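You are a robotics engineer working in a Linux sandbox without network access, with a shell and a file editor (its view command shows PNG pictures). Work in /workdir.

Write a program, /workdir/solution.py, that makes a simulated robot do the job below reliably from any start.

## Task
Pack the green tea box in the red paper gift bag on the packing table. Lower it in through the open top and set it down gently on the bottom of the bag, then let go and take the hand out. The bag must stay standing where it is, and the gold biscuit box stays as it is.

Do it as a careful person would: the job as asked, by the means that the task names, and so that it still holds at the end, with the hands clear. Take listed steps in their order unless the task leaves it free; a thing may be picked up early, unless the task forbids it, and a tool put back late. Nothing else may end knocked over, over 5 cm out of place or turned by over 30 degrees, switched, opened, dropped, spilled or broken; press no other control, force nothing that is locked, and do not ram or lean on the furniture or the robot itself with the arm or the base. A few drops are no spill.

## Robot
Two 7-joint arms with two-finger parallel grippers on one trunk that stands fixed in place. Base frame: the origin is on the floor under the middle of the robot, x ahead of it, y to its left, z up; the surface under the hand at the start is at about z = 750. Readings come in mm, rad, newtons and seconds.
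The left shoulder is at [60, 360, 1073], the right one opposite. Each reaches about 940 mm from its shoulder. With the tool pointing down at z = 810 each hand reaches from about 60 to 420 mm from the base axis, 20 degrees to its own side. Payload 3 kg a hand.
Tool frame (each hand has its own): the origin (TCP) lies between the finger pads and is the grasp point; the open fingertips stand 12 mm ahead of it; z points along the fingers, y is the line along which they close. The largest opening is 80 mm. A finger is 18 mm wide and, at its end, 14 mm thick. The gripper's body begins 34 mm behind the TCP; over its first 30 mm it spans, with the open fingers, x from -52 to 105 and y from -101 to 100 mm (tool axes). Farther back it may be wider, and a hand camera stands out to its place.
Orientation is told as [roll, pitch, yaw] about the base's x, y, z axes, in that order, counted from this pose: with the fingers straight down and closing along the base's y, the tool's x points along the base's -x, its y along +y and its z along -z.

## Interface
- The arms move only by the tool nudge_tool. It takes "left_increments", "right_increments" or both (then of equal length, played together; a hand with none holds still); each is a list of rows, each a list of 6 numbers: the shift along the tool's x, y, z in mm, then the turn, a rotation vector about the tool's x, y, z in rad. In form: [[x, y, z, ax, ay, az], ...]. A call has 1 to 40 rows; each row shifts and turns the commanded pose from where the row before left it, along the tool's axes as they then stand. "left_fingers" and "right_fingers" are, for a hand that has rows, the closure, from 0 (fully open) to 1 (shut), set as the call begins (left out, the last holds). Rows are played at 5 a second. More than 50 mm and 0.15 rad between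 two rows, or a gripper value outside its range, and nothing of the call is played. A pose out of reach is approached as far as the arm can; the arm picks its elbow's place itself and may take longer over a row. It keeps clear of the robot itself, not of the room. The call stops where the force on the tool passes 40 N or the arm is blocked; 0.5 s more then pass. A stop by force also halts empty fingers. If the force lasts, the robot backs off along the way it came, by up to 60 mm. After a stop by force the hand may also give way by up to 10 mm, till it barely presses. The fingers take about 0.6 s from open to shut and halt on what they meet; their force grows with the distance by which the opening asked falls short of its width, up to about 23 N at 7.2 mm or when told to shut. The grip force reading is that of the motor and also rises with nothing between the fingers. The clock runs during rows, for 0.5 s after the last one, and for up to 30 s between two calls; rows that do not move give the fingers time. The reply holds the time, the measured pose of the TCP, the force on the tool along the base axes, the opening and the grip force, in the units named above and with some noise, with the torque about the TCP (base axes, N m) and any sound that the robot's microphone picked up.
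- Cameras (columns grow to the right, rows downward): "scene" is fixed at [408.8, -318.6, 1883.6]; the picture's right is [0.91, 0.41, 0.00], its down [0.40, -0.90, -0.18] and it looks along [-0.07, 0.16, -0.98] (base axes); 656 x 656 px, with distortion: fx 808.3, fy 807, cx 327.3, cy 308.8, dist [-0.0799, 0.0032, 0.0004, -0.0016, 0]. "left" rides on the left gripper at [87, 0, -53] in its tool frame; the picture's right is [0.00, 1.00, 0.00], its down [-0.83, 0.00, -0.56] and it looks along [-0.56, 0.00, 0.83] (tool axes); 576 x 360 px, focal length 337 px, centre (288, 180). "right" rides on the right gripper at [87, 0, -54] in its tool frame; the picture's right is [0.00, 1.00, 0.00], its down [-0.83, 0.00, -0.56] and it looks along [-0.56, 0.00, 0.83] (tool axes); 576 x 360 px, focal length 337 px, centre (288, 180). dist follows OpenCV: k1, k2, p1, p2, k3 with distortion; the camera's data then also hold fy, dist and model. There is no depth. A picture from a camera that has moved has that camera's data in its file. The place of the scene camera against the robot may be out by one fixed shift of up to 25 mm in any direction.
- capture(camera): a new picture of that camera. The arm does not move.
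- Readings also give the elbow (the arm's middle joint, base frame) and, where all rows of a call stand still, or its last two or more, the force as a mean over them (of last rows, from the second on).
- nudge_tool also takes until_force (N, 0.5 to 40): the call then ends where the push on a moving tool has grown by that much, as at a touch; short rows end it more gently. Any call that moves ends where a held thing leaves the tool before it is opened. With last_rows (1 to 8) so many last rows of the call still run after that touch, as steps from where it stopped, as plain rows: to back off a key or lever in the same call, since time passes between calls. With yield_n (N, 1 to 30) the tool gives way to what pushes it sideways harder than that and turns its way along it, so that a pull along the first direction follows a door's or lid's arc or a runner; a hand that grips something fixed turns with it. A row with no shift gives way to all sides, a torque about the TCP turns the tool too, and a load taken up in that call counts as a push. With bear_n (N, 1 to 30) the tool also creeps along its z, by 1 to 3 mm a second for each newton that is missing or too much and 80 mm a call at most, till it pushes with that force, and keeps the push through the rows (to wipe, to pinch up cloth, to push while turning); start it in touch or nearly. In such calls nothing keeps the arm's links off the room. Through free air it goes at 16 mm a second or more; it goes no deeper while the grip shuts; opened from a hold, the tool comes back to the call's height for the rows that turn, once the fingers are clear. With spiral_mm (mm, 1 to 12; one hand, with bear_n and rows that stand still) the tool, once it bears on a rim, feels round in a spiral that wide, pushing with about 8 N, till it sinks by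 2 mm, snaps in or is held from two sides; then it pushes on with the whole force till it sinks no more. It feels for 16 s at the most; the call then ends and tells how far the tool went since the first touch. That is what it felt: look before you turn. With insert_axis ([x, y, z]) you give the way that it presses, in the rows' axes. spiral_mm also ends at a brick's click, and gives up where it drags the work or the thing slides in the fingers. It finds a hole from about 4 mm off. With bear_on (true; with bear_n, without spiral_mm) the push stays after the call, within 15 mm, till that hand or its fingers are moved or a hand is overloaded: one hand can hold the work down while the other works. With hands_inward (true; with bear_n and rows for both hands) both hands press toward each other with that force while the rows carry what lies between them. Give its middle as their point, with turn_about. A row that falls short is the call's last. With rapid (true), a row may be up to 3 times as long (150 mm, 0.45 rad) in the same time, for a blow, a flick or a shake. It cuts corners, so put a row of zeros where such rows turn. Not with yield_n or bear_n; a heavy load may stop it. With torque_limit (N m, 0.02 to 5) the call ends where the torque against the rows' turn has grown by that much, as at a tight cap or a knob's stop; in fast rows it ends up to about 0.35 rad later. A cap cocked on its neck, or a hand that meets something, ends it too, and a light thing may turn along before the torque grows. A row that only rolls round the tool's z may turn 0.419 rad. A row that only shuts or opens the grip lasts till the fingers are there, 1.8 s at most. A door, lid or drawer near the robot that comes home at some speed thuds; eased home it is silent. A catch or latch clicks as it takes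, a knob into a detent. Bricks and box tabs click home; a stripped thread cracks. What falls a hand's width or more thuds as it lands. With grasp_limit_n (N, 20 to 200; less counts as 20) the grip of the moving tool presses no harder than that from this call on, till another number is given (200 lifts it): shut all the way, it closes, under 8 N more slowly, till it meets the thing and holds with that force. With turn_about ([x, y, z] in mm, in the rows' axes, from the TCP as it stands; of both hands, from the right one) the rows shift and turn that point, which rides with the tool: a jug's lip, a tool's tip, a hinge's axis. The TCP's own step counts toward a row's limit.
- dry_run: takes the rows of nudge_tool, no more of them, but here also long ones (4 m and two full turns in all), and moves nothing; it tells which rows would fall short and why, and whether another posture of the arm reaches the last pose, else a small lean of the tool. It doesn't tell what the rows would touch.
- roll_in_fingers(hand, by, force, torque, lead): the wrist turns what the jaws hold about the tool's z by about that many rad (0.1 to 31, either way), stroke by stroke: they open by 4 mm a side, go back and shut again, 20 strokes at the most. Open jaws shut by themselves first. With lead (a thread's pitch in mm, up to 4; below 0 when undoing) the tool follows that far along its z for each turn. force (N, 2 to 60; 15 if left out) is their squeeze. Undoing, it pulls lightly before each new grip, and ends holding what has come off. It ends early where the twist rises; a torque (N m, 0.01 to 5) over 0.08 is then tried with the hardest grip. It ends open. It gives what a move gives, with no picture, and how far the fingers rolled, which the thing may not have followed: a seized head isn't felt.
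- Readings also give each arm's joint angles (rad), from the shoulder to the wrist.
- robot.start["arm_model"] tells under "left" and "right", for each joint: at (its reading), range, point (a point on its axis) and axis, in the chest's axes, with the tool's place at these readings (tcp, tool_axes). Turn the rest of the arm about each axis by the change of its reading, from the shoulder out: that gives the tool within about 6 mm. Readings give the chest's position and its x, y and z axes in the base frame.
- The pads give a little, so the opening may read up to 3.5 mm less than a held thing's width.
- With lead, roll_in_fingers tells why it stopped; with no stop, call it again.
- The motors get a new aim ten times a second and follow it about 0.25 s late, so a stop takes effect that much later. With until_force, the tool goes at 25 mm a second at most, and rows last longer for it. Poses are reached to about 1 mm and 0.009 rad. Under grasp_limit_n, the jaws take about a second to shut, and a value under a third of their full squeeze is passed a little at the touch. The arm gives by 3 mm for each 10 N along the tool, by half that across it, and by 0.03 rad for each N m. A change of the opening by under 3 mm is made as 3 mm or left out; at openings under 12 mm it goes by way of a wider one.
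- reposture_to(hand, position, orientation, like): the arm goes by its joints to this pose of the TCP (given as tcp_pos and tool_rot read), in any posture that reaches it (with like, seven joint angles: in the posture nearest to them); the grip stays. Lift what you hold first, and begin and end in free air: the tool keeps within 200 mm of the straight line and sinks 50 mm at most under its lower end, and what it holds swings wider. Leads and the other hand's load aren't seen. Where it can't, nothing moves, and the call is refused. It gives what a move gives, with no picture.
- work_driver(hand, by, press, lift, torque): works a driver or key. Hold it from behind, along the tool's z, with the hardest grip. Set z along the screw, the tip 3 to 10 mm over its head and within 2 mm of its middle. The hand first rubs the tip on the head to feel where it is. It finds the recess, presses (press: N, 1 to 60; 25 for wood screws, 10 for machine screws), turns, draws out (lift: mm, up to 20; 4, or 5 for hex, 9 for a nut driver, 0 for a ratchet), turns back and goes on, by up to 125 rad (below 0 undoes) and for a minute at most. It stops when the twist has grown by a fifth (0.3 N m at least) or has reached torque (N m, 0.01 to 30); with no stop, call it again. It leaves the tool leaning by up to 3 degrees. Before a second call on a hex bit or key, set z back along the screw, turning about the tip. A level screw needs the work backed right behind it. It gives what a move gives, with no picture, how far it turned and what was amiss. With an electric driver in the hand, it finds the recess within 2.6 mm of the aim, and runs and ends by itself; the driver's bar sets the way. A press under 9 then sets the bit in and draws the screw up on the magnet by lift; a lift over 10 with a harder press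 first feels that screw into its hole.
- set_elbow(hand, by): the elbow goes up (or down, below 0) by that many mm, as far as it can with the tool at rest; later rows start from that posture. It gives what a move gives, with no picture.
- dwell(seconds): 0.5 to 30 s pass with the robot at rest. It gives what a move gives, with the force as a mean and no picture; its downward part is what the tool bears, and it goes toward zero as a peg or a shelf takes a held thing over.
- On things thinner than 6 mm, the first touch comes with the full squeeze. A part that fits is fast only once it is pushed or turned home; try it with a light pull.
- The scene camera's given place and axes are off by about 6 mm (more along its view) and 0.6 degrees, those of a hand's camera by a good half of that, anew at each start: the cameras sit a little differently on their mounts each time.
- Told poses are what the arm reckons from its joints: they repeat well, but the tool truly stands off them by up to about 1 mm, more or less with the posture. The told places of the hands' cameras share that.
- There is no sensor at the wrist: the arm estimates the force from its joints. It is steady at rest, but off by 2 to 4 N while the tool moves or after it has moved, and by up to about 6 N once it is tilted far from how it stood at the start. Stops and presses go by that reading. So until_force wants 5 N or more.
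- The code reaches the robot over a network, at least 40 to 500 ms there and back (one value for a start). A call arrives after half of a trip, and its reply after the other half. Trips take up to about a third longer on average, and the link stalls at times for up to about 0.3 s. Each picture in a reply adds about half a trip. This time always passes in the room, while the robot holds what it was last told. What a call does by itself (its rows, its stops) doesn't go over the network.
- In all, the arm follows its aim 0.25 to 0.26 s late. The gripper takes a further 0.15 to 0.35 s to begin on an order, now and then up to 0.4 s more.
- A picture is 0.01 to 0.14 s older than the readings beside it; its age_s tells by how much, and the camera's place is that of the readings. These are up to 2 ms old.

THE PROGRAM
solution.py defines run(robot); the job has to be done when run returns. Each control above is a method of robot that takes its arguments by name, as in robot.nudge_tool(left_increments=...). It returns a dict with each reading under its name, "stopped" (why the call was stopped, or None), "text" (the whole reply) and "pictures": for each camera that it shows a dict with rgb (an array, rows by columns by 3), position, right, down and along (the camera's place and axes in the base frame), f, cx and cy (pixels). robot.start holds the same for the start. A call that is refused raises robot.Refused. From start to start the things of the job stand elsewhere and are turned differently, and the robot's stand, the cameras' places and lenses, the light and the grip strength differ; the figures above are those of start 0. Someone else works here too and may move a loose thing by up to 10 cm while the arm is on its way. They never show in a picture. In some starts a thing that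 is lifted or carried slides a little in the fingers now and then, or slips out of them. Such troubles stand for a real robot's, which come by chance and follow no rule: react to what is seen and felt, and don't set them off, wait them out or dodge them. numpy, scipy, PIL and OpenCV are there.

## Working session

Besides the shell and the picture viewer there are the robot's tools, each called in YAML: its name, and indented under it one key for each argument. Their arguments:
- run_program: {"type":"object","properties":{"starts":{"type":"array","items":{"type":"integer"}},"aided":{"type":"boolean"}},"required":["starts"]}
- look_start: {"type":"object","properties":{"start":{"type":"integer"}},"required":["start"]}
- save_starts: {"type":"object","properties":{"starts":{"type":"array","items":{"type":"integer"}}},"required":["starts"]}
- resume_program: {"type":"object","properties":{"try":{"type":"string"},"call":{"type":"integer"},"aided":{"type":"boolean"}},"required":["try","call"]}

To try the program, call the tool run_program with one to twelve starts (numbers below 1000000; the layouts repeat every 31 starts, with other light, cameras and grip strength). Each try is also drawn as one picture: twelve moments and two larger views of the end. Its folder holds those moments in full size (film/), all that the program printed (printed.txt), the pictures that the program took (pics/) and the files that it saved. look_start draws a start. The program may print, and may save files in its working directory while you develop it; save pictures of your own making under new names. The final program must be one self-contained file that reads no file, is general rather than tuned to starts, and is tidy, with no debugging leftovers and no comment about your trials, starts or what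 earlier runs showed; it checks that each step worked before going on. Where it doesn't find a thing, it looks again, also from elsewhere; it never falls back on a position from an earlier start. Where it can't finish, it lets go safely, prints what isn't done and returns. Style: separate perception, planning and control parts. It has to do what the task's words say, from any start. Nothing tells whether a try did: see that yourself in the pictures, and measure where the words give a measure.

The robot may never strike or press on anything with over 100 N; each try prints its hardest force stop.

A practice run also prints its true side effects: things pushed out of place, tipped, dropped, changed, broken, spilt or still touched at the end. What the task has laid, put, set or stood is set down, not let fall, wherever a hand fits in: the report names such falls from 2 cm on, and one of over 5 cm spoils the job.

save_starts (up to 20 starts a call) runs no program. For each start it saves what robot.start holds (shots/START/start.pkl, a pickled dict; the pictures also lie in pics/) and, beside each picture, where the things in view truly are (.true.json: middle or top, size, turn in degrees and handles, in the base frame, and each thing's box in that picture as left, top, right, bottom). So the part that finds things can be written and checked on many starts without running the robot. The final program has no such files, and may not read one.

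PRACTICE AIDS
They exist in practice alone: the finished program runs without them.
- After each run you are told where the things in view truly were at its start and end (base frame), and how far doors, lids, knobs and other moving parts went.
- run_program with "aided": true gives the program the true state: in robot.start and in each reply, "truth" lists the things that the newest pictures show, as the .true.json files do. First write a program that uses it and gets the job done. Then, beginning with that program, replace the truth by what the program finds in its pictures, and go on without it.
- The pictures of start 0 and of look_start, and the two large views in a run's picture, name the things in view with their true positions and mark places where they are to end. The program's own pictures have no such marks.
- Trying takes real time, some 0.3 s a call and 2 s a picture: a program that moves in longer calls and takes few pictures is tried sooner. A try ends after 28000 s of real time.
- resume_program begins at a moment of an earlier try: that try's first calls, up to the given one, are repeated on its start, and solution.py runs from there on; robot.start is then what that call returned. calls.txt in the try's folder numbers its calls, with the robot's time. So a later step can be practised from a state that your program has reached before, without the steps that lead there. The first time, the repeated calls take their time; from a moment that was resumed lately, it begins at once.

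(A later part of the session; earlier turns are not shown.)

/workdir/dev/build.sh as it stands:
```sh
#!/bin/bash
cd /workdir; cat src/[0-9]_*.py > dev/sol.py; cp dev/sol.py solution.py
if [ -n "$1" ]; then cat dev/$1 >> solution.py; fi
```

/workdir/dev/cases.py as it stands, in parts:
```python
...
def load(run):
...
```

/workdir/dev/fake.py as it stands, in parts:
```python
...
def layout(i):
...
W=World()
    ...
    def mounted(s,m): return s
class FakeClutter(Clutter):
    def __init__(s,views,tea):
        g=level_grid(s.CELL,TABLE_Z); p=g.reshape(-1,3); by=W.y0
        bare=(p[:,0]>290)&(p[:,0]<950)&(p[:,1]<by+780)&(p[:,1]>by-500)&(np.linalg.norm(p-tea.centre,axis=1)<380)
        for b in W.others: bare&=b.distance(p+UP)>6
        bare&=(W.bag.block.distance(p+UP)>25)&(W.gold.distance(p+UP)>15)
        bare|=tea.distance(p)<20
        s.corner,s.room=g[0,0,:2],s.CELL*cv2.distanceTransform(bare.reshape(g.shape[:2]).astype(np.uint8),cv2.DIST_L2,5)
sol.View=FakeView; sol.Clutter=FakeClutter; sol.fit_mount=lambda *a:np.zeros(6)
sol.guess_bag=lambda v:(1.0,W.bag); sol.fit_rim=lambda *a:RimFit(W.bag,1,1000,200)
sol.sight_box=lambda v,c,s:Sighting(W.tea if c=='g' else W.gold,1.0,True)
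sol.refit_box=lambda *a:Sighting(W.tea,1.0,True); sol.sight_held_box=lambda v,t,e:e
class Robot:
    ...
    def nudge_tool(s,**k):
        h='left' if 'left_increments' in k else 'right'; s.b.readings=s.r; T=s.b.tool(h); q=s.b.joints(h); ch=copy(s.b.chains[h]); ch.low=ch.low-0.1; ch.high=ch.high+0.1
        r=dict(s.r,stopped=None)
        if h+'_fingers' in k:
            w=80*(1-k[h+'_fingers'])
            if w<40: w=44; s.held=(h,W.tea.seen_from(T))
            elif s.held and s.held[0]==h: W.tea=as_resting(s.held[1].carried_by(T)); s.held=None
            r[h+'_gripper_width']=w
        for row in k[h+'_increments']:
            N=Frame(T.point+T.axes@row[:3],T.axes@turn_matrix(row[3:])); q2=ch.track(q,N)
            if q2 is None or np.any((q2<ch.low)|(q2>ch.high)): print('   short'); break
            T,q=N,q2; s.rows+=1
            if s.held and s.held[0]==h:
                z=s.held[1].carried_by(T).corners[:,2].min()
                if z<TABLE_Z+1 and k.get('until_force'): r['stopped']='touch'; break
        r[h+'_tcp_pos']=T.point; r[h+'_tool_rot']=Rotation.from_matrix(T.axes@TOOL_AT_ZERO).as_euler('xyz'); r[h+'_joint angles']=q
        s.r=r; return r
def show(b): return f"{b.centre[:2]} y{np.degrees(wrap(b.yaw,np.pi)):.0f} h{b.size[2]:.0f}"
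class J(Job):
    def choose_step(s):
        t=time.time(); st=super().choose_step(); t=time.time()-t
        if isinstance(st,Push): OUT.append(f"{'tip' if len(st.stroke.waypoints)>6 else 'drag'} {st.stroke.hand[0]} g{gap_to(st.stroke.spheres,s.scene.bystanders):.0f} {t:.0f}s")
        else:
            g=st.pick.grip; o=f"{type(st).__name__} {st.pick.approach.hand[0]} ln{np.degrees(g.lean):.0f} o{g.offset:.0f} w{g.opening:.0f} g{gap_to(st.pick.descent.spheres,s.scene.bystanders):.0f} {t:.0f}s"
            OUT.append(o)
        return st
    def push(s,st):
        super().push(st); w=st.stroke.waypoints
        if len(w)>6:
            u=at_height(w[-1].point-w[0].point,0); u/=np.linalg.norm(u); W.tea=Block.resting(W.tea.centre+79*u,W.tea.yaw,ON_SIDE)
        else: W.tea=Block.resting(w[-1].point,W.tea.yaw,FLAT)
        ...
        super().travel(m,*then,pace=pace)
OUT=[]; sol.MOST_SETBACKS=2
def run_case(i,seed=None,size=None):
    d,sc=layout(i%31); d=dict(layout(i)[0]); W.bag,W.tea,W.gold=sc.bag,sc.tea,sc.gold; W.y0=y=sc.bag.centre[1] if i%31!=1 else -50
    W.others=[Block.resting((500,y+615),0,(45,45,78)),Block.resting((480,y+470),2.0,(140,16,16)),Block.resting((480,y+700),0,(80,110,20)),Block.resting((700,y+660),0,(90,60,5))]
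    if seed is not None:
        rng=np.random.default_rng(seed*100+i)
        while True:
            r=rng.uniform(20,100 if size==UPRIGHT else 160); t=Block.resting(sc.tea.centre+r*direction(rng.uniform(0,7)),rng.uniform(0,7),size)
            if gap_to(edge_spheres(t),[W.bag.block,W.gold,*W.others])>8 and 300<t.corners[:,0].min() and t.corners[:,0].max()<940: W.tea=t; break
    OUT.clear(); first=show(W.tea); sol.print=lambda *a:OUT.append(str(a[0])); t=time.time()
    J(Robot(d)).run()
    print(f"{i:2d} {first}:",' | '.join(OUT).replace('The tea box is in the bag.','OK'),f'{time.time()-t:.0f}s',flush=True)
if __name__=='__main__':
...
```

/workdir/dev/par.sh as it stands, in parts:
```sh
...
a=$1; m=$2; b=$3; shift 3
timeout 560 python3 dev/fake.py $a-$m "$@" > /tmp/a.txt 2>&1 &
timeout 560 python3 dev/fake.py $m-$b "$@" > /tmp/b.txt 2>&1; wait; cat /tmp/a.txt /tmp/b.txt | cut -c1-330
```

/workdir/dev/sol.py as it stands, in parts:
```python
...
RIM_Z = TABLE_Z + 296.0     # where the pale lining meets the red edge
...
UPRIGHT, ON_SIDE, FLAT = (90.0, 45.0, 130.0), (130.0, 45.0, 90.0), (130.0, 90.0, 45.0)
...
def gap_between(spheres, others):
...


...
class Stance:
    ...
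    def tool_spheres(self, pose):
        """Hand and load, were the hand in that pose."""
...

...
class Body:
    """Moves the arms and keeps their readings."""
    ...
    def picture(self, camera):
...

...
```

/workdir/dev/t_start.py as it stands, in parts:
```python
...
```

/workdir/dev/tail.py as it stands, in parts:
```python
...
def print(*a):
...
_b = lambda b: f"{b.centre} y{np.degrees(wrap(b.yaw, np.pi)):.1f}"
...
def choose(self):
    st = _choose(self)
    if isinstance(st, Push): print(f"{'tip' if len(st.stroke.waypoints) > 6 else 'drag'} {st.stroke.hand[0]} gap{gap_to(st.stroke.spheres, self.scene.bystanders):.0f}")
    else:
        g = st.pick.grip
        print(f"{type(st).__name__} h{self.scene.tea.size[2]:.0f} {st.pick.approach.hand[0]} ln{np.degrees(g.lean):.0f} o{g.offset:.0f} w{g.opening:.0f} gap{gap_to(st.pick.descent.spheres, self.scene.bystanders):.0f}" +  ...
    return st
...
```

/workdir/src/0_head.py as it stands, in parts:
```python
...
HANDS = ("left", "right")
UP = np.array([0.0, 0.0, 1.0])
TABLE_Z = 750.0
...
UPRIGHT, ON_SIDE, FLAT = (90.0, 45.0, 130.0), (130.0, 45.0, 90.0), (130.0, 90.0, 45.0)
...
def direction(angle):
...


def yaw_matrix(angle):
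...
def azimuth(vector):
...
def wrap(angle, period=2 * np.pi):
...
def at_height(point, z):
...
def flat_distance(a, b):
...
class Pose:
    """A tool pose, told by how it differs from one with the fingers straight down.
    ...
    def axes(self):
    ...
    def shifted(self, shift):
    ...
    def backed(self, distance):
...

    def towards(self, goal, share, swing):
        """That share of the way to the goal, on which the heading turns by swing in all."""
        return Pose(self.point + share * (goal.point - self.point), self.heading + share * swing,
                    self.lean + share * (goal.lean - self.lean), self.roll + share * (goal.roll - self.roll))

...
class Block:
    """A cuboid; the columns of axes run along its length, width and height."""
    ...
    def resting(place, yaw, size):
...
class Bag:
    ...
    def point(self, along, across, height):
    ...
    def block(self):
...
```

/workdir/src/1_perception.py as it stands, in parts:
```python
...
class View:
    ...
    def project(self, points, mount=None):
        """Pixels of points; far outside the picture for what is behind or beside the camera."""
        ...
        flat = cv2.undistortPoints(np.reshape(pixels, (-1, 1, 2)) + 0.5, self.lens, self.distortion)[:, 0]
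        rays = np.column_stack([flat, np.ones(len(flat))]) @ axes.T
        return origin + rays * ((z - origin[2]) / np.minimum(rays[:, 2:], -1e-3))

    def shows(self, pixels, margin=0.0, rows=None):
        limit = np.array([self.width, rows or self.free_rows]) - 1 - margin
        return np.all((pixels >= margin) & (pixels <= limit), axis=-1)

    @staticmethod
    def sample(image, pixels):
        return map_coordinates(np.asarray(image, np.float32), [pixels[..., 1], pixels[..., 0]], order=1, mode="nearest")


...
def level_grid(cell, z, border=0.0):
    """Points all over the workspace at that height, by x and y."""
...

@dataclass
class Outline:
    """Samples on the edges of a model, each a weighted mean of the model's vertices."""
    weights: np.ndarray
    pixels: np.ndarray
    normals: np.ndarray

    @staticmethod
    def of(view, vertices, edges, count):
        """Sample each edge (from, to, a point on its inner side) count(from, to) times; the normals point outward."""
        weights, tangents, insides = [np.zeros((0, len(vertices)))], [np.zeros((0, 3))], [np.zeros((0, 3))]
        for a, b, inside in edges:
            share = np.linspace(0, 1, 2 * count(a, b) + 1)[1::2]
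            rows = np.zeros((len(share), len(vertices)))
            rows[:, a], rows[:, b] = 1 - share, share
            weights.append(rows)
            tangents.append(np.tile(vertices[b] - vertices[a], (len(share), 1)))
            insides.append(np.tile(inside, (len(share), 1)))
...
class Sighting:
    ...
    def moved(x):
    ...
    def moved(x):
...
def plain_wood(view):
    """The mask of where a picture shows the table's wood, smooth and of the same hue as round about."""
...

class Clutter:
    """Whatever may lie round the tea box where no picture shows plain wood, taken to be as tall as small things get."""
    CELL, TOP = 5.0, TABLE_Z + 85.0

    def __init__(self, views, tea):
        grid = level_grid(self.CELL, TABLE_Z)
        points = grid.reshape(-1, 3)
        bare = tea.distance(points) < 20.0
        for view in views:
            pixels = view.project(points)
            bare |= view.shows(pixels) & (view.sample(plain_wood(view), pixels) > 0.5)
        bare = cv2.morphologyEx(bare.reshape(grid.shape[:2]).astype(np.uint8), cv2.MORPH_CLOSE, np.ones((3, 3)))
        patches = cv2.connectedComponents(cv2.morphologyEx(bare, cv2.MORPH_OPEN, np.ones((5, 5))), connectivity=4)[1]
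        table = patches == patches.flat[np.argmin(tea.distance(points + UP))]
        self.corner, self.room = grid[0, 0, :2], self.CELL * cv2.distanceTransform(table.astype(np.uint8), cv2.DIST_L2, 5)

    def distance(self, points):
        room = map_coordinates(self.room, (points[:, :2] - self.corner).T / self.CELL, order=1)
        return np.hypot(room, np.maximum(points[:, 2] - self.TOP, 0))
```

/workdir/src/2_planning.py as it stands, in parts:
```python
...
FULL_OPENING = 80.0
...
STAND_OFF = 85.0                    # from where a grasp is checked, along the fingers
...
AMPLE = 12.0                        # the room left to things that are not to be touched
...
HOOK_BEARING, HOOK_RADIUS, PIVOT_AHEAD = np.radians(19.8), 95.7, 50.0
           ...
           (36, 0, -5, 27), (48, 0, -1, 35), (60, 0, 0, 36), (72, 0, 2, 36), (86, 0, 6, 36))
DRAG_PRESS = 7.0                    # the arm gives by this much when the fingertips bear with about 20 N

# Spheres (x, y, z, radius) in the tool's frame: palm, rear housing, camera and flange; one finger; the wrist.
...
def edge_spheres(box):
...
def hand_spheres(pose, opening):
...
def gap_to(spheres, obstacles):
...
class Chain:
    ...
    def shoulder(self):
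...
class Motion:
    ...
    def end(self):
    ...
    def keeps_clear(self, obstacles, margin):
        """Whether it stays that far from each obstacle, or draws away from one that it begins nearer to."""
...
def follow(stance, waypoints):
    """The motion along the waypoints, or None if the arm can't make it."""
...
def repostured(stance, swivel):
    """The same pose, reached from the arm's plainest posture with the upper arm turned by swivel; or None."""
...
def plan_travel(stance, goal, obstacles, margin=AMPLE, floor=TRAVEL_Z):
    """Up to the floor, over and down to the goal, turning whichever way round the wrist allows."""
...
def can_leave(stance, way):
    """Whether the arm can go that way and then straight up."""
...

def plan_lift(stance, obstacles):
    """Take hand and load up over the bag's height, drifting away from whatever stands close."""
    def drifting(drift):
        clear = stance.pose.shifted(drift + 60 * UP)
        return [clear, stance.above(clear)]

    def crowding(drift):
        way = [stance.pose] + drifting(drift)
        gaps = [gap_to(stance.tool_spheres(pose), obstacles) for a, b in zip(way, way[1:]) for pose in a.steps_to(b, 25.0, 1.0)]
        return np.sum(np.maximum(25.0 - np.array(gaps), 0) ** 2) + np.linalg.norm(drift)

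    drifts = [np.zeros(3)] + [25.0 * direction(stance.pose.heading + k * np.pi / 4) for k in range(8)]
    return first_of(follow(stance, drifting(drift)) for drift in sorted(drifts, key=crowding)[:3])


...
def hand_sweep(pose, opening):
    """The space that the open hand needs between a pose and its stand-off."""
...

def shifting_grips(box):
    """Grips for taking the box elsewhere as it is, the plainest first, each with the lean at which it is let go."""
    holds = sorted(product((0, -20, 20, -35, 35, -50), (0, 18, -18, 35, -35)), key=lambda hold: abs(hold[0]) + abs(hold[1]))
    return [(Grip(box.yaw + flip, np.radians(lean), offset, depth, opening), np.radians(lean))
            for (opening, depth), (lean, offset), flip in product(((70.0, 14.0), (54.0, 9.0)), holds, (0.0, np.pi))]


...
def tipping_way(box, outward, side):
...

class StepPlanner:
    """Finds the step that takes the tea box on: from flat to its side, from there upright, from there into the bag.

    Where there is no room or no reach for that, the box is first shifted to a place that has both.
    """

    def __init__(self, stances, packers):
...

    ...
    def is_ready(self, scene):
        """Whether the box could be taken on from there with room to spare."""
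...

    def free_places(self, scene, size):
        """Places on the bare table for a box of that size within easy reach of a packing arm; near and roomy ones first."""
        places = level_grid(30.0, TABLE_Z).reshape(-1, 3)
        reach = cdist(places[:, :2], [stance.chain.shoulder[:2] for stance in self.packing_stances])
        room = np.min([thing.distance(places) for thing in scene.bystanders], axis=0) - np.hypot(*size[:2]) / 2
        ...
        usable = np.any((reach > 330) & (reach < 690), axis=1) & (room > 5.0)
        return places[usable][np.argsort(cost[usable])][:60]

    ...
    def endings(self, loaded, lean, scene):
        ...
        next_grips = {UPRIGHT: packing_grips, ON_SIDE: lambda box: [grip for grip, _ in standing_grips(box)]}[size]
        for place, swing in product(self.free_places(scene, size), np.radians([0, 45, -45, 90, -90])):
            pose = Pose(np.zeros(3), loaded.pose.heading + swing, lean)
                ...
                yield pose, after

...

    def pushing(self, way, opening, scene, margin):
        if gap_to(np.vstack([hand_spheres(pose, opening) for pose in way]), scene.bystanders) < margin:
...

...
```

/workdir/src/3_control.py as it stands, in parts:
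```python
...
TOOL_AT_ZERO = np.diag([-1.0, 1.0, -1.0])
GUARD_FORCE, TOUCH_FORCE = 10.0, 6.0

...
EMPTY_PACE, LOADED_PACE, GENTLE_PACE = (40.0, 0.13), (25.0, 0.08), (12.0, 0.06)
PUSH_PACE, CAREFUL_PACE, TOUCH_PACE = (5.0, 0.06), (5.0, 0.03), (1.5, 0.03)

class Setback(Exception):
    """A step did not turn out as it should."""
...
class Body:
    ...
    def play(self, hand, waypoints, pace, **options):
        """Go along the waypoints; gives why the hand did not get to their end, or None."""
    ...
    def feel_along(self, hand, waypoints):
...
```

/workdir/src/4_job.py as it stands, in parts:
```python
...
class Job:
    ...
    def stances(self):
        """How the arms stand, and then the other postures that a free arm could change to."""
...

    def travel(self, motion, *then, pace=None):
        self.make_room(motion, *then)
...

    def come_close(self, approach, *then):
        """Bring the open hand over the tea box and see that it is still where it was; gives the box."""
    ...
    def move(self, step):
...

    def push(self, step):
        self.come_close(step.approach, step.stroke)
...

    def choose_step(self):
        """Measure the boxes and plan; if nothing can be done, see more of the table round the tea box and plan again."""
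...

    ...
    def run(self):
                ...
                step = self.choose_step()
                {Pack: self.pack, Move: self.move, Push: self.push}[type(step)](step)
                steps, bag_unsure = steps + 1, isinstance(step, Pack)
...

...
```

```bash
cd /workdir; cp -r src dev/src_v3; python3 - <<'EOF'
def sub(p,a,b):
    s=open(p).read(); assert s.count(a)==1,(p,a,s.count(a)); open(p,'w').write(s.replace(a,b))
def between(p,a,b,new):
    s=open(p).read(); i=s.index(a); j=s.index(b,i) if b else len(s); open(p,'w').write(s[:i]+new+s[j:])
P='src/1_perception.py'
between(P,'class Clutter:',None,'''class Clutter:
    """Whatever may lie round the tea box: it fills the space, as high as small things get, that no picture sees through."""
    CELL, LEVELS = 5.0, TABLE_Z + np.array([0.0, 20.0, 35.0, 55.0, 85.0])

    def __init__(self, views, tea):
        grid = level_grid(self.CELL, TABLE_Z)
        points, woods = grid.reshape(-1, 3), [plain_wood(view) for view in views]
        self.corner, self.rooms = grid[0, 0, :2], []
        free = (tea.distance(points) < 20.0).reshape(grid.shape[:2]).astype(np.uint8)
        for level in self.LEVELS[:-1]:
            for view, wood in zip(views, woods):
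                pixels = view.project(points + (level - TABLE_Z) * UP)
                free |= (view.shows(pixels) & (view.sample(wood, pixels) > 0.5)).reshape(free.shape)
            free = cv2.morphologyEx(cv2.morphologyEx(free, cv2.MORPH_CLOSE, np.ones((3, 3))), cv2.MORPH_OPEN, np.ones((5, 5)))
            patches = cv2.connectedComponents(free, connectivity=4)[1]
            free = (patches == patches.flat[np.argmin(tea.distance(points + UP))]).astype(np.uint8)
            self.rooms.append(self.CELL * cv2.distanceTransform(free, cv2.DIST_L2, 5))

    def distance(self, points):
        cells = (points[:, :2] - self.corner).T / self.CELL
        return np.min([np.hypot(map_coordinates(room, cells, order=1), np.maximum(points[:, 2] - top, 0))
                       for room, top in zip(self.rooms, self.LEVELS[1:])], axis=0)


''')
P='src/0_head.py'
sub(P,'''    def towards(self, goal, share, swing):''','''    def going_with(self, box, moved):
        """The pose that is to the moved box what this one is to the box."""
        turn = wrap(moved.yaw - box.yaw, np.pi)
        return replace(self, point=moved.centre + yaw_matrix(turn) @ (self.point - box.centre), heading=self.heading + turn)

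    def towards(self, goal, share, swing):''')
P='src/2_planning.py'
sub(P,'''DRAG_PRESS = 7.0                    # the arm gives by this much when the fingertips bear with about 20 N
''','''
# Dragging a box under the fingertips: they lean, so as to bear on it with an edge, and turn it only along a wide bend.
FINGERTIP = np.array([9.0, 0.0, 12.0])
DRAG_OPENING, DRAG_BEND = 64.0, 120.0
''')
between(P,'''@dataclass
class Push:''','def shifting_grips','''@dataclass
class Tip:
    """Turn the flat box, which is too wide to grip, onto its side."""
    approach: Motion
    stroke: Motion
    after: Block


@dataclass
class Drag:
    """Slide the box over the table under the fingertips."""
    approach: Motion
    stroke: Motion
    after: Block


''')
sub(P,'''class StepPlanner:''','''def pressing_poses(box):
    """Poses in which both fingertips touch the middle of the box's top, the most upright first."""
    poses = [Pose(box.centre + box.size[2] / 2 * UP, box.yaw + bearing, lean)
             for lean, bearing in product(np.radians([15, -15, 30, -30, 45, -45]), np.radians(np.arange(90, 450, 30)))]
    return [pose.shifted(-pose.axes @ (FINGERTIP * [np.sign(pose.lean), 1, 1])) for pose in poses]


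def sliding_path(box, goal):
    turn = wrap(goal.yaw - box.yaw, np.pi)
    return [Block.resting(box.centre + share * (goal.centre - box.centre), box.yaw + share * turn, box.size)
            for share in np.linspace(0, 1, 9)]


class StepPlanner:''')
between(P,'''    def pushing(self, way''',None,'''    def can_follow(self, way):
        """Whether an arm in its plainest posture could go that way."""
        starts = (repostured(replace(stance, pose=way[0]), 0.0) for stance in self.stances[:len(HANDS)])
        return any(start and follow(start, way[1:]) for start in starts)

    def tipping(self, scene, margin):
        box = scene.tea
        landings = {outward: Block.resting(box.centre + (PIVOT_AHEAD + 30) * direction(outward), box.yaw, ON_SIDE)
                    for outward in (box.yaw + np.pi / 2, box.yaw - np.pi / 2)}
        room = {outward: gap_to(edge_spheres(landed), scene.bystanders) for outward, landed in landings.items()}
        for outward, side in product(sorted(room, key=room.get, reverse=True), (1, -1)):
            if room[outward] < max(margin, 1.0):
                continue
            way = tipping_way(box, outward, side)
            way = [way[0].shifted(STAND_OFF * UP), *way, way[-1].shifted(STAND_OFF * UP)]
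            if gap_to(np.vstack([hand_spheres(pose, FULL_OPENING) for pose in way]), scene.bystanders) < margin or not self.can_follow(way):
                continue
            for stance in self.stances:
                approach = plan_travel(replace(stance, opening=FULL_OPENING), way[0], scene.everything, margin)
                stroke = approach and plan_stroke(approach.end, way[1:], scene.bystanders, margin)
                if stroke:
                    return Tip(approach, stroke, landings[outward])
        return None

    def presses(self, scene, margin):
        """The first few ways from each stance to bring the fingertips over the box, each with the pose in which they touch."""
        poses = [pose for pose in pressing_poses(scene.tea) if gap_to(hand_sweep(pose, DRAG_OPENING), scene.bystanders) > margin]
        for stance in self.stances:
            start = replace(stance, opening=DRAG_OPENING)
            near_first = sorted(poses, key=lambda pose: 3 * abs(pose.lean) + abs(wrap(pose.heading - stance.pose.heading)))
            approaches = ((plan_travel(start, pose.backed(STAND_OFF), scene.everything, margin), pose)
                          for pose in near_first if self.can_follow([pose]))
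            yield from islice((pair for pair in approaches if pair[0]), 3)

    def drag_goals(self, scene):
        """Where the box could slide to: first to where it can be taken on, then to where it has more room."""
        box = scene.tea
        room_at = lambda block: gap_to(edge_spheres(block), scene.bystanders)
        needed, goals = min(AMPLE / 2, room_at(box) - 1.0), []
        for place, turn in product(self.free_places(scene, box.size, self.stances)[:150], np.radians([0, 30, -30, 60, -60, 89])):
            goal = Block.resting(place, box.yaw + turn, box.size)
            if flat_distance(place, box.centre) > 20 + DRAG_BEND * abs(turn) and min(map(room_at, sliding_path(box, goal)[1:])) > needed:
                goals.append(goal)
                if self.is_ready(replace(scene, tea=goal)):
                    yield goal
        yield from sorted((goal for goal in goals if room_at(goal) > room_at(box) + 15), key=room_at, reverse=True)[:20]

    def dragging(self, scene, margin):
        presses = list(self.presses(scene, margin))
        for goal in self.drag_goals(scene) if presses else ():
            for approach, pose in presses:
                way = [pose.going_with(scene.tea, box) for box in sliding_path(scene.tea, goal)]
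                stroke = plan_stroke(approach.end, way + [way[-1].backed(STAND_OFF)], scene.bystanders, margin)
                if stroke:
                    return Drag(approach, stroke, goal)
        return None


''')
sub(P,'''def plan_lift(stance, obstacles):''','''def plan_stroke(stance, way, obstacles, margin):
    """The motion along that way, if it keeps clear and the arm can rise from its end."""
    motion = follow(stance, way)
    return motion if motion and motion.keeps_clear(obstacles, margin) and can_leave(motion.end, way[-1:]) else None


def plan_lift(stance, obstacles):''')
sub(P,'''    def free_places(self, scene, size):
        """Places on the bare table for a box of that size within easy reach of a packing arm; near and roomy ones first."""''','''    @staticmethod
    def free_places(scene, size, stances):
        """Places on the bare table for a box of that size within easy reach of those arms; near and roomy ones first."""''')
sub(P,"[stance.chain.shoulder[:2] for stance in self.packing_stances])","[stance.chain.shoulder[:2] for stance in stances])")
sub(P,"return places[usable][np.argsort(cost[usable])][:60]","return places[usable][np.argsort(cost[usable])]")
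sub(P,"product(self.free_places(scene, size), np","product(self.free_places(scene, size, self.packing_stances)[:60], np")
P='src/3_control.py'
sub(P,"GUARD_FORCE, TOUCH_FORCE = 10.0, 6.0","GUARD_FORCE, TOUCH_FORCE, DRAG_FORCE = 10.0, 6.0, 17.0")
sub(P,"PUSH_PACE, CAREFUL_PACE, TOUCH_PACE = (5.0, 0.06), (5.0, 0.03), (1.5, 0.03)","TIP_PACE, DRAG_PACE, CAREFUL_PACE, TOUCH_PACE = (5.0, 0.06), (4.0, 0.04), (5.0, 0.03), (1.5, 0.03)")
P='src/4_job.py'
between(P,'    def push(self, step):','    def choose_step','''    def begin_stroke(self, step):
        """Bring the fingertips over the box; gives the hand and its way, fitted to where the box is seen from there."""
        seen = self.come_close(step.approach, step.stroke)
        return step.stroke.hand, [pose.going_with(self.scene.tea, seen) for pose in step.stroke.waypoints]

    def tip(self, step):
        hand, way = self.begin_stroke(step)
        self.body.feel_along(hand, way[:1])
        self.body.move(hand, way[1:], TIP_PACE)
        self.scene.tea = step.after

    def drag(self, step):
        body, (hand, way) = self.body, self.begin_stroke(step)
        body.feel_along(hand, [way[0].backed(20.0)])
        if not body.play(hand, [way[0].backed(-8.0)], TOUCH_PACE, until_force=TOUCH_FORCE):
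            raise Setback("the fingertips did not meet the box")
        body.move(hand, way[1:-1], DRAG_PACE, bear_n=DRAG_FORCE)
        body.move(hand, way[-1:], GENTLE_PACE)
        self.scene.tea = step.after

''')
sub(P,"{Pack: self.pack, Move: self.move, Push: self.push}","{Pack: self.pack, Move: self.move, Tip: self.tip, Drag: self.drag}")
P='dev/fake.py'
between(P,'class FakeClutter','sol.View=FakeView','''class FakeClutter(Clutter):
    def __init__(s,views,tea):
        g=level_grid(s.CELL,TABLE_Z); p=g.reshape(-1,3); q=(p-W.origin)@W.axes; s.corner,s.rooms=g[0,0,:2],[]
        for lv in s.LEVELS[:-1]-TABLE_Z:
            bare=(q[:,0]>-300)&(q[:,0]<520)&(q[:,1]<790)&(q[:,1]>-490)&(np.linalg.norm(p-tea.centre,axis=1)<380)
            for b in W.others:
                if b.size[2]+15>lv: bare&=b.distance(p+UP)>6
            bare&=(W.bag.block.distance(p+UP)>25)&(W.gold.distance(p+UP)>15)
            bare|=tea.distance(p)<20
            s.rooms.append(s.CELL*cv2.distanceTransform(bare.reshape(g.shape[:2]).astype(np.uint8),cv2.DIST_L2,5))
''')
sub(P,"""        if isinstance(st,Push): OUT.append(f"{'tip' if len(st.stroke.waypoints)>6 else 'drag'} {st.stroke.hand[0]} g{gap_to(st.stroke.spheres,s.scene.bystanders):.0f} {t:.0f}s")""",
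"""        if isinstance(st,(Tip,Drag)): OUT.append(f"{type(st).__name__} {st.stroke.hand[0]} g{gap_to(st.stroke.spheres,s.scene.bystanders):.0f} {t:.0f}s"+(f" ln{np.degrees(st.stroke.end.pose.lean):.0f} {show(st.after)}" if isinstance(st,Drag) else ''))""")
between(P,'    def push(s,st):','    def travel','''    def tip(s,st): super().tip(st); W.tea=st.after
    def drag(s,st): super().drag(st); W.tea=st.after
''')
sub(P,"        r[h+'_tcp_pos']=T.point;","        if k.get('until_force')==TOUCH_FORCE and not s.held: r['stopped']='touch'\n        r[h+'_tcp_pos']=T.point;")
between(P,"    d,sc=layout(i%31)","    OUT.clear()",'''    d,sc=layout(i%31); d=dict(layout(i)[0]); W.bag,W.tea,W.gold=sc.bag,sc.tea,sc.gold
    W.axes=yaw_matrix(np.round((sc.bag.yaw+np.pi/2)/(np.pi/4))*np.pi/4); W.origin=at_height(sc.bag.centre,TABLE_Z)-(50 if i%31 in (8,24) else 0)*W.axes[:,0]
    W.others=[Block.resting(W.origin+W.axes@[x,y,0],azimuth(W.axes[:,0])+a,sz) for x,y,a,sz in ((5,615,0,(45,45,78)),(-30,485,1.5,(140,16,16)),(30,730,0,(140,110,20)),(170,715,0,(80,130,2)))]
    if seed is not None:
        rng=np.random.default_rng(seed*100+i)
        while True:
            base=sc.tea.centre+(size!=UPRIGHT)*max(rng.uniform(-0.7,0.9),0)*(sc.bag.point(0,-60,0)-sc.tea.centre)
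            r=rng.uniform(20,100 if size==UPRIGHT else 160); t=Block.resting(base+r*direction(rng.uniform(0,7)),rng.uniform(0,7),size)
            if gap_to(edge_spheres(t),[W.bag.block,W.gold,*W.others])>0 and -300<((t.corners-W.origin)@W.axes)[:,0].min(): W.tea=t; break
''')
sub(P,"sol.MOST_SETBACKS=2","sol.MOST_SETBACKS=1")
P='dev/tail.py'
sub(P,"""    if isinstance(st, Push): print(f"{'tip' if len(st.stroke.waypoints) > 6 else 'drag'} {st.stroke.hand[0]} gap{gap_to(st.stroke.spheres, self.scene.bystanders):.0f}")""",
"""    if isinstance(st, (Tip, Drag)): print(f"{type(st).__name__} {st.stroke.hand[0]} gap{gap_to(st.stroke.spheres, self.scene.bystanders):.0f} ln{np.degrees(st.stroke.end.pose.lean):.0f} {_b(self.scene.tea)} to {_b(st.after)}")""")
EOF
bash dev/build.sh tail.py; bash dev/par.sh 0 16 31 1 f
```

```text
 0 [ 316. -243.] y35 h45: Drag r g4 10s ln-30 [310. -30.] y-85 h45 | Setback: no arm finds a way to take the box into the bag. | Not done: the tea box is not packed in the bag. 25s
 1 [959. 332.] y-34 h45: rep0.6 | Setback: no arm finds a way to take the box into the bag. | Not done: the tea box is not packed in the bag. 24s
 2 [571. -68.] y16 h45: Drag r g34 6s ln15 [640.   0.] y-14 h45 | Tip l g27 2s | Move r ln-45 o45 w70 g39 3s | (up20 d79) | Pack r ln22 o28 w70 g99 3s | OK 18s
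 3 [644. 388.] y-15 h45: Tip l g43 0s | Move l ln-45 o45 w70 g24 1s | (up20 d75) | Pack l ln22 o28 w70 g113 1s | OK 3s
 4 [570. -66.] y36 h45: Drag r g15 6s ln-15 [670. 120.] y-55 h45 | rep0.6 | Tip l g56 2s | Move r ln-45 o45 w70 g30 3s | (up20 d43) | Pack r ln22 o28 w70 g71 3s | OK 18s
   short
 5 [645. 310.] y23 h45: Tip l g9 0s | rep0.7 | Move l ln0 o0 w70 g47 6s | (up20 d37) | Move l ln35 o-45 w70 g28 1s | Setback: a move of the left hand ended early (the arm fell short). | Not done: the tea box is not packed in the bag. 7s
 6 [739.   8.] y28 h45: Drag l g13 4s ln-15 [670.  90.] y-2 h45 | Tip l g43 2s | Move r ln-45 o45 w70 g34 3s | (up20 d104) | Pack r ln22 o28 w70 g64 3s | OK 16s
 7 [318. 205.] y-65 h45: Drag r g17 3s ln-15 [310. 120.] y85 h45 | rep0.7 | Setback: no arm finds a way to take the box into the bag. | Not done: the tea box is not packed in the bag. 18s
 8 [367. -26.] y-2 h45: Tip l g42 3s | rep0.8 | Setback: the other arm can't get out of the way. | Not done: the tea box is not packed in the bag. 5s
 9 [610.  42.] y22 h45: Drag r g14 4s ln30 [670. 120.] y-8 h45 | Drag r g25 4s ln-15 [580.  90.] y-38 h45 | Tip l g23 3s | Move r ln0 o0 w70 g46 6s | (up20 d80) | Move r ln-45 o45 w70 g18 4s | (up20 d22) | Pack r ln22 o28 w70 g48 3s | OK 30s
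10 [857. 425.] y-78 h45: Setback: no arm finds a way to take the box into the bag. | Not done: the tea box is not packed in the bag. 59s
11 [ 419. -121.] y-73 h45: Drag r g16 3s ln-15 [ 340. -150.] y-43 h45 | Tip l g29 2s | Move r ln-45 o45 w70 g53 3s | (up20 d27) | Pack r ln22 o28 w70 g40 3s | OK 16s
12 [446. -96.] y18 h45: Drag r g15 3s ln-30 [340. -30.] y18 h45 | Tip r g22 2s | rep0.6 | Move r ln-45 o45 w70 g34 4s | (up150 d60) | Setback: the other arm can't get out of the way. | The hands could not be cleared: the other arm can't get out of the way. | Not done: the tea box is not packed in the bag. 12s
13 [656. 120.] y65 h45: Drag l g36 8s ln15 [640. 180.] y65 h45 | Drag r g13 11s ln-15 [550.  60.] y-55 h45 | rep1.1 | Tip l g33 3s | Move l ln-45 o45 w70 g46 4s | (up150 d219) | Pack r ln22 o28 w70 g53 3s | OK 33s
14 [359. -88.] y26 h45: Drag r g36 4s ln-15 [340.   0.] y26 h45 | Tip r g21 3s | rep0.6 | Move r ln-45 o45 w70 g44 4s | (up20 d27) | Pack r ln22 o28 w70 g60 4s | OK 20s
15 [570.  21.] y-16 h45: Tip l g46 7s | Move r ln-45 o45 w70 g26 3s | (up20 d58) | Pack r ln22 o28 w70 g84 4s | OK 19s
16 [715. 393.] y21 h45: Tip l g43 0s | Move l ln0 o0 w70 g95 12s | (up20 d23) | Move l ln-35 o45 w70 g30 1s | (up20 d63) | Pack l ln22 o28 w70 g125 0s | OK 14s
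17 [466. -59.] y10 h45: Drag r g18 3s ln-15 [340. -30.] y-20 h45 | Tip l g32 2s | Setback: the other arm can't get out of the way. | Not done: the tea box is not packed in the bag. 7s
18 [548. -27.] y12 h45: Drag l g15 6s ln-15 [610.  60.] y42 h45 | Tip r g25 2s | Move l ln-45 o45 w70 g26 3s | (up20 d76) | Pack r ln22 o28 w70 g91 3s | OK 17s
19 [574. 400.] y-7 h45: Tip l g13 0s | Move l ln-45 o45 w70 g28 1s | (up341 d76) | Pack l ln22 o28 w70 g111 0s | OK 3s
20 [ 285. -153.] y-35 h45: Drag r g29 3s ln-15 [340. -90.] y-5 h45 | Tip r g33 2s | rep0.9 | Move l ln-35 o45 w70 g13 3s | (up20 d59) | Pack r ln22 o28 w70 g50 4s | rep0.9 | OK 16s
21 [404. 232.] y-25 h45: Drag l g28 2s ln30 [340. 270.] y-25 h45 | rep0.4 | Setback: no arm finds a way to take the box into the bag. | Not done: the tea box is not packed in the bag. 20s
22 [709.  70.] y33 h45: Drag r g15 5s ln-15 [640.  90.] y33 h45 | Tip r g20 2s | rep0.6 | Move l ln-35 o45 w70 g26 3s | (up20 d24) | Pack r ln22 o28 w70 g23 3s | OK 17s
23 [533. -33.] y74 h45: Drag r g16 4s ln-30 [430. -30.] y44 h45 | Tip r g17 2s | Move r ln-35 o45 w70 g40 3s | (up20 d68) | Pack r ln22 o28 w70 g87 3s | OK 16s
24 [468. 189.] y64 h45: Drag r g21 2s ln15 [340. 210.] y-86 h45 | Setback: no arm finds a way to take the box into the bag. | Not done: the tea box is not packed in the bag. 15s
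25 [330. 182.] y72 h45: Drag r g16 3s ln15 [310. 240.] y72 h45 | Setback: no arm finds a way to take the box into the bag. | Not done: the tea box is not packed in the bag. 26s
26 [360. -88.] y17 h45: Drag r g20 5s ln-30 [340.   0.] y-13 h45 | Tip l g30 3s | rep1.0 | Move r ln-35 o45 w70 g25 3s | (up20 d49) | Pack r ln22 o28 w70 g70 3s | OK 18s
27 [289. -77.] y5 h45: Drag r g46 3s ln-15 [340.   0.] y-25 h45 | Tip l g24 3s | Move r ln0 o0 w70 g37 4s | (up20 d13) | Move r ln-45 o45 w70 g33 3s | (up20 d70) | Pack r ln22 o28 w70 g64 3s | OK 21s
28 [639. 658.] y-22 h45: Drag l g48 12s ln15 [700. 600.] y8 h45 | Drag l g37 16s ln15 [610. 660.] y8 h45 | Tip l g18 1s | rep0.1 | Move l ln-55 o45 w70 g15 3s | (up20 d59) | Pack l ln22 o28 w70 g76 1s | OK 34s
29 [646. -32.] y-2 h45: Tip l g15 2s | Move r ln-35 o45 w70 g7 5s | (up20 d43) | Pack r ln22 o28 w70 g32 2s | OK 13s
30 [505. -41.] y-17 h45: Drag r g20 4s ln-15 [340. -30.] y-17 h45 | Tip l g33 2s | Move r ln0 o0 w70 g47 4s | (up20 d80) | Move r ln-45 o45 w70 g39 5s | (up341 d58) | Pack r ln22 o28 w70 g93 3s | OK 23s
```

```bash
cd /workdir; cat > dev/t_why.py <<'EOF'
import sys; sys.path.insert(0,'dev')
import fake
from fake import *
_g=sol.plan_giving_way
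def g(idle,busy,swept,obstacles,margin=50.0):
    r=_g(idle,busy,swept,obstacles)
    if not r:
        print('idle',idle.chain.hand,idle.pose.point,np.degrees([idle.pose.heading,idle.pose.lean,idle.pose.roll]),np.round(idle.joints,2).tolist(),'busy',busy.pose.point,'gap now',gap_between(idle.spheres,busy.spheres))
        shoulder = idle.chain.shoulder; bearing = azimuth(idle.pose.point - shoulder)
        for swing, radius in product(idle.chain.outward * np.radians(np.arange(0, 130, 20)), (330.0, 470.0)):
            pose=Pose(at_height(shoulder, RIM_Z + 280) + radius * direction(bearing + swing), idle.pose.heading + swing, 0.0)
            m=plan_travel(idle,pose,obstacles)
            print(round(np.degrees(swing)),radius,round(gap_between(idle.tool_spheres(pose), swept)), m and (round(gap_between(m.end.spheres, swept)),round(gap_between(m.spheres, busy.spheres))))
    return r
sol.plan_giving_way=g
for i in (8,12,17): run_case(i,1,FLAT)
EOF
python3 dev/t_why.py
```

```text
idle left [ 364. -141. 1129.] [178.   0. -36.] [0.83, 0.54, 0.45, 1.18, -0.46, 2.05, 1.17] busy [ 494. -180. 1326.] gap now 35.32402530459906
0 330.0 97 (97, -14)
0 470.0 -40 (-40, -36)
20 330.0 96 (96, -14)
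20 470.0 8 (8, -38)
40 330.0 197 (197, -42)
40 470.0 162 (162, -51)
60 330.0 304 (304, -40)
60 470.0 306 (297, -34)
80 330.0 402 (399, -36)
80 470.0 448 (409, -44)
100 330.0 502 (472, -35)
100 470.0 585 (472, -34)
120 330.0 594 (472, -24)
120 470.0 704 (472, -25)
 8 [367. -26.] y-2 h45: Tip l g42 3s | rep0.8 | Setback: the other arm can't get out of the way. | Not done: the tea box is not packed in the bag. 6s
idle left [ 457.  408. 1326.] [-130.    0.   -0.] [0.29, -0.45, -0.29, 1.85, -0.13, 1.73, 0.88] busy [285. 139. 920.] gap now -8.628302104596159
0 330.0 70 (-16, -9)
0 470.0 189 (-16, -9)
20 330.0 111 (-16, -9)
20 470.0 231 (-16, -9)
40 330.0 167 (-16, -9)
40 470.0 288 (-16, -9)
60 330.0 224 (-16, -9)
60 470.0 350 (-16, -9)
80 330.0 277 (-16, -9)
80 470.0 408 (-16, -9)
100 330.0 317 (-16, -9)
100 470.0 448 (-16, -9)
120 330.0 330 (-16, -9)
120 470.0 460 (-16, -9)
idle left [ 457.  408. 1326.] [-130.    0.   -0.] [0.29, -0.45, -0.29, 1.85, -0.13, 1.73, 0.88] busy [285. 139. 920.] gap now -8.628302104596159
0 330.0 70 (-16, -9)
0 470.0 189 (-16, -9)
20 330.0 111 (-16, -9)
20 470.0 231 (-16, -9)
40 330.0 167 (-16, -9)
40 470.0 288 (-16, -9)
60 330.0 224 (-16, -9)
60 470.0 350 (-16, -9)
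80 330.0 277 (-16, -9)
80 470.0 408 (-16, -9)
100 330.0 317 (-16, -9)
100 470.0 448 (-16, -9)
120 330.0 330 (-16, -9)
120 470.0 460 (-16, -9)
12 [446. -96.] y18 h45: Drag r g15 4s ln-30 [340. -30.] y18 h45 | Tip r g22 3s | rep0.6 | Move r ln-45 o45 w70 g34 4s | (up150 d60) | Setback: the other arm can't get out of the way. | The hands could not be cleared: the other arm can't get out of the way. | Not done: the tea box is not packed in the bag. 13s
idle left [ 301. -139. 1129.] [160.   0. -36.] [1.54, 0.32, -0.32, 1.51, -0.3, 1.81, 0.86] busy [ 427. -203. 1326.] gap now 54.978234360065585
0 330.0 107 (107, -5)
0 470.0 -31 (-31, -42)
20 330.0 100 (100, 11)
20 470.0 8 (8, -29)
40 330.0 194 (194, -10)
40 470.0 162 (162, -46)
60 330.0 320 (320, -24)
60 470.0 319 (319, -54)
80 330.0 415 (415, -20)
80 470.0 455 (451, -33)
100 330.0 508 (472, -6)
100 470.0 585 (472, -21)
120 330.0 593 (472, 1)
120 470.0 701 (472, -3)
17 [466. -59.] y10 h45: Drag r g18 4s ln-15 [340. -30.] y-20 h45 | Tip l g32 3s | Setback: the other arm can't get out of the way. | Not done: the tea box is not packed in the bag. 9s
```

```bash
cd /workdir; python3 - <<'EOF'
import pickle,cv2,numpy as np
ims=[]
for s,c in ((28,'right'),(28,'scene'),(7,'right'),(1,'right'),(10,'scene'),(25,'right')):
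    d=pickle.load(open(f'shots/{s}/start.pkl','rb')); im=d['pictures'][c]['rgb'][...,::-1]; ims.append(cv2.resize(im,(576,360)) if c!='scene' else cv2.copyMakeBorder(cv2.resize(im,(360,360)),0,0,0,216,0)); print(s,d['right_tcp_pos'],d['left_tcp_pos'])
cv2.imwrite('dev/m.png',np.vstack([np.hstack(ims[:3]),np.hstack(ims[3:])]))
EOF
python3 - <<'EOF'
import json,glob
for s in (1,3,7,10,24,28,0,2):
    names={}
    for f in glob.glob(f'/workdir/shots/{s}/pics/*.true.json'):
        for t in json.load(open(f))['things']: names[t['name']]=t.get('centre') or t.get('top')
    print(s,{k:v for k,v in names.items() if k not in('tea box','red cord')})
EOF
```

```text
28 [404.6, 69.4, 1292.4] [407.7, 516.5, 1306.5]
28 [404.6, 69.4, 1292.4] [407.7, 516.5, 1306.5]
7 [410.5, -11.3, 1323.3] [402.7, 378.4, 1341.6]
1 [498.2, -154.9, 1294.0] [465.9, 321.3, 1278.2]
10 [405.5, -63.8, 1364.9] [416.8, 365.5, 1278.7]
25 [481.2, -57.8, 1308.1] [416.5, 330.9, 1309.1]
1 {'red gift bag': [743.0, 35.0, 883.0]}
3 {'red gift bag': [501.0, -50.0, 883.0]}
7 {'red gift bag': [501.0, 50.0, 883.0]}
10 {'red gift bag': [501.0, 50.0, 883.0]}
24 {'red gift bag': [551.0, -100.0, 883.0]}
28 {'red gift bag': [501.0, 250.0, 883.0]}
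0 {'red gift bag': [501.0, -350.0, 883.0]}
2 {'red gift bag': [501.0, -400.0, 883.0]}
```

View /workdir/dev/m.png

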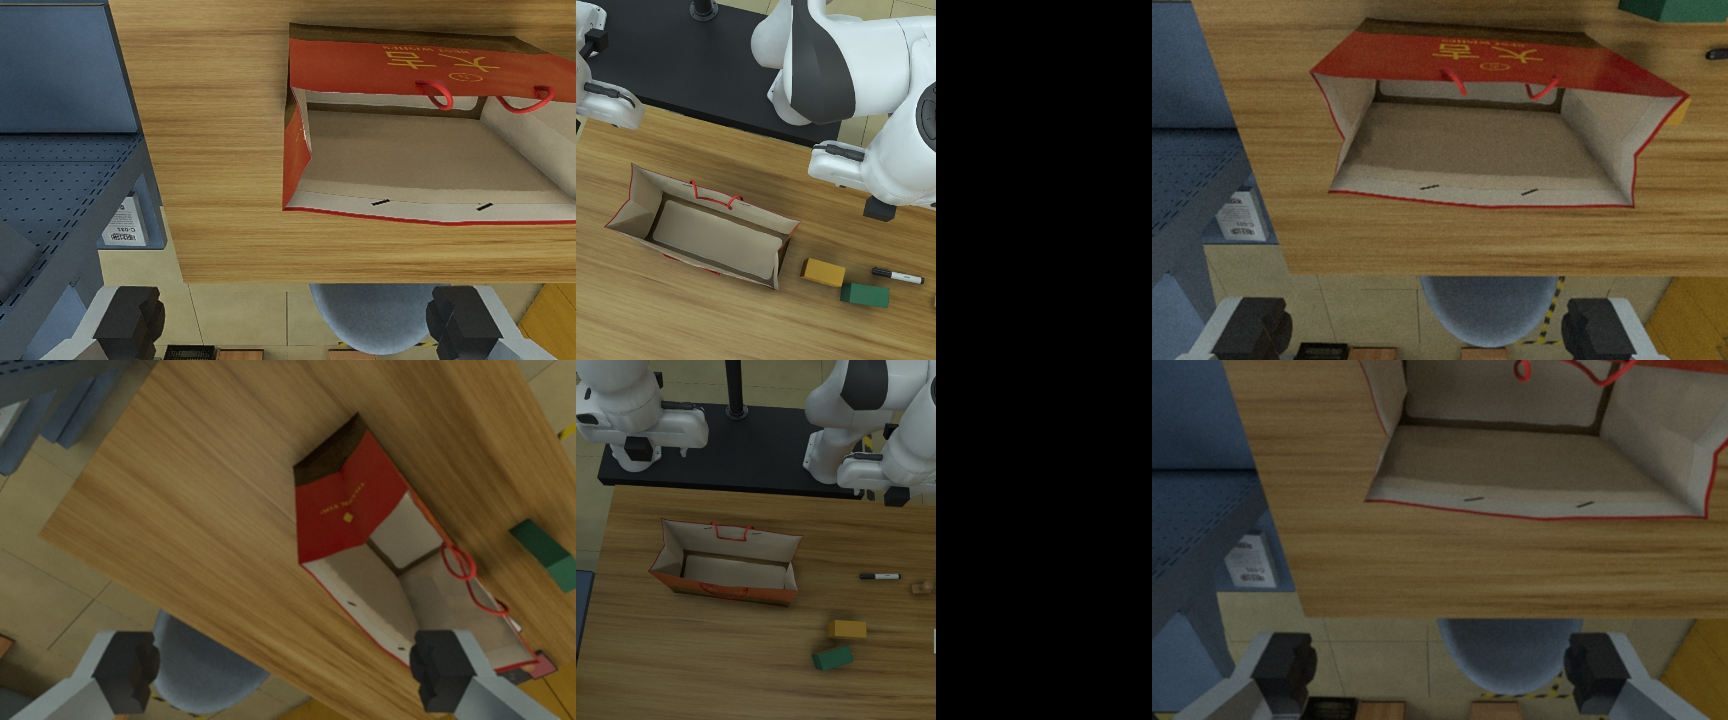

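```bash
cd /workdir; cat > dev/tail_shelf.py <<'EOF'


import pickle
def run(robot):
    body = Body(robot); hand = "right"; P = []
    body.move("left", [Pose(np.array([420, 620, 1326.]), np.pi, 0.0)])
    for p, hd, ln in (((400, 150, 1300), 120, 50), ((400, 150, 1450), 120, 60), ((620, 100, 1350), 90, 55), ((350, 50, 1400), 140, 60)):
        m = plan_travel(body.stance(hand), Pose(np.array(p, float), np.radians(hd), np.radians(ln)), [])
        if not m: print("no plan", p); continue
        body.move(hand, m.waypoints); P.append(dict(body.picture(hand)))
    pickle.dump(P, open("pics.pkl", "wb"))
EOF
bash dev/build.sh tail_shelf.py
```

```text
(no output)
```

run_program:
  starts: [28]
  aided: true

```text
start 28: the program ran to its end; ended at 6 s after 3 calls; force stops 0; side effects: none; picture: runs/036_start28/film.png
truly, at the start (base frame, mm): tea box middle [538.0, 642.0, 815.0], turned -83.0 degrees; red gift bag middle [501.0, 250.0, 883.0]; red cord middle [437.0, 254.0, 1009.0]; red cord middle [582.0, 245.0, 928.0]
truly, at the end (base frame, mm): tea box middle [538.0, 642.0, 815.0], turned -83.0 degrees; red gift bag middle [501.0, 250.0, 883.0]; red cord middle [437.0, 254.0, 1009.0]
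no plan (400, 150, 1300)
no plan (400, 150, 1450)
no plan (620, 100, 1350)
```

```bash
cd /workdir; cat > dev/tail_shelf.py <<'EOF'


import pickle
def run(robot):
    body = Body(robot); hand = "left"; P = []
    body.move("right", [Pose(np.array([300, -130, 1326.]), np.pi, 0.0)])
    for p, hd, ln in (((520, 330, 1350), 100, 45), ((520, 330, 1550), 100, 50), ((720, 300, 1350), 85, 45), ((720, 300, 1200), 85, 60)):
        m = plan_travel(body.stance(hand), Pose(np.array(p, float), np.radians(hd), np.radians(ln)), [])
        if not m: print("no plan", p); continue
        body.move(hand, m.waypoints); P.append(dict(body.picture(hand)))
    pickle.dump(P, open("pics.pkl", "wb"))
EOF
bash dev/build.sh tail_shelf.py
```

```text
(no output)
```

run_program:
  starts: [28]
  aided: true

```text
start 28: the program ran to its end; ended at 15 s after 7 calls; force stops 0; side effects: none; picture: runs/037_start28/film.png
truly, at the start (base frame, mm): tea box middle [538.0, 642.0, 815.0], turned -83.0 degrees; red gift bag middle [501.0, 250.0, 883.0]; red cord middle [437.0, 254.0, 1009.0]; red cord middle [582.0, 245.0, 928.0]
truly, at the end (base frame, mm): tea box middle [538.0, 642.0, 815.0], turned -83.0 degrees; red gift bag middle [501.0, 250.0, 883.0]; red cord middle [582.0, 245.0, 928.0]; red cord middle [437.0, 254.0, 1009.0]
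no plan (720, 300, 1350)
```

```bash
cd /workdir; python3 - <<'EOF'
import pickle,cv2,numpy as np
P=pickle.load(open('runs/037_start28/pics.pkl','rb'))
ims=[cv2.resize(p['rgb'][...,::-1],None,fx=1.5,fy=1.5) for p in P]
while len(ims)<4: ims.append(ims[0]*0)
cv2.imwrite('dev/m.png',np.vstack([np.hstack(ims[:2]),np.hstack(ims[2:])]))
EOF
```

```text
(no output)
```

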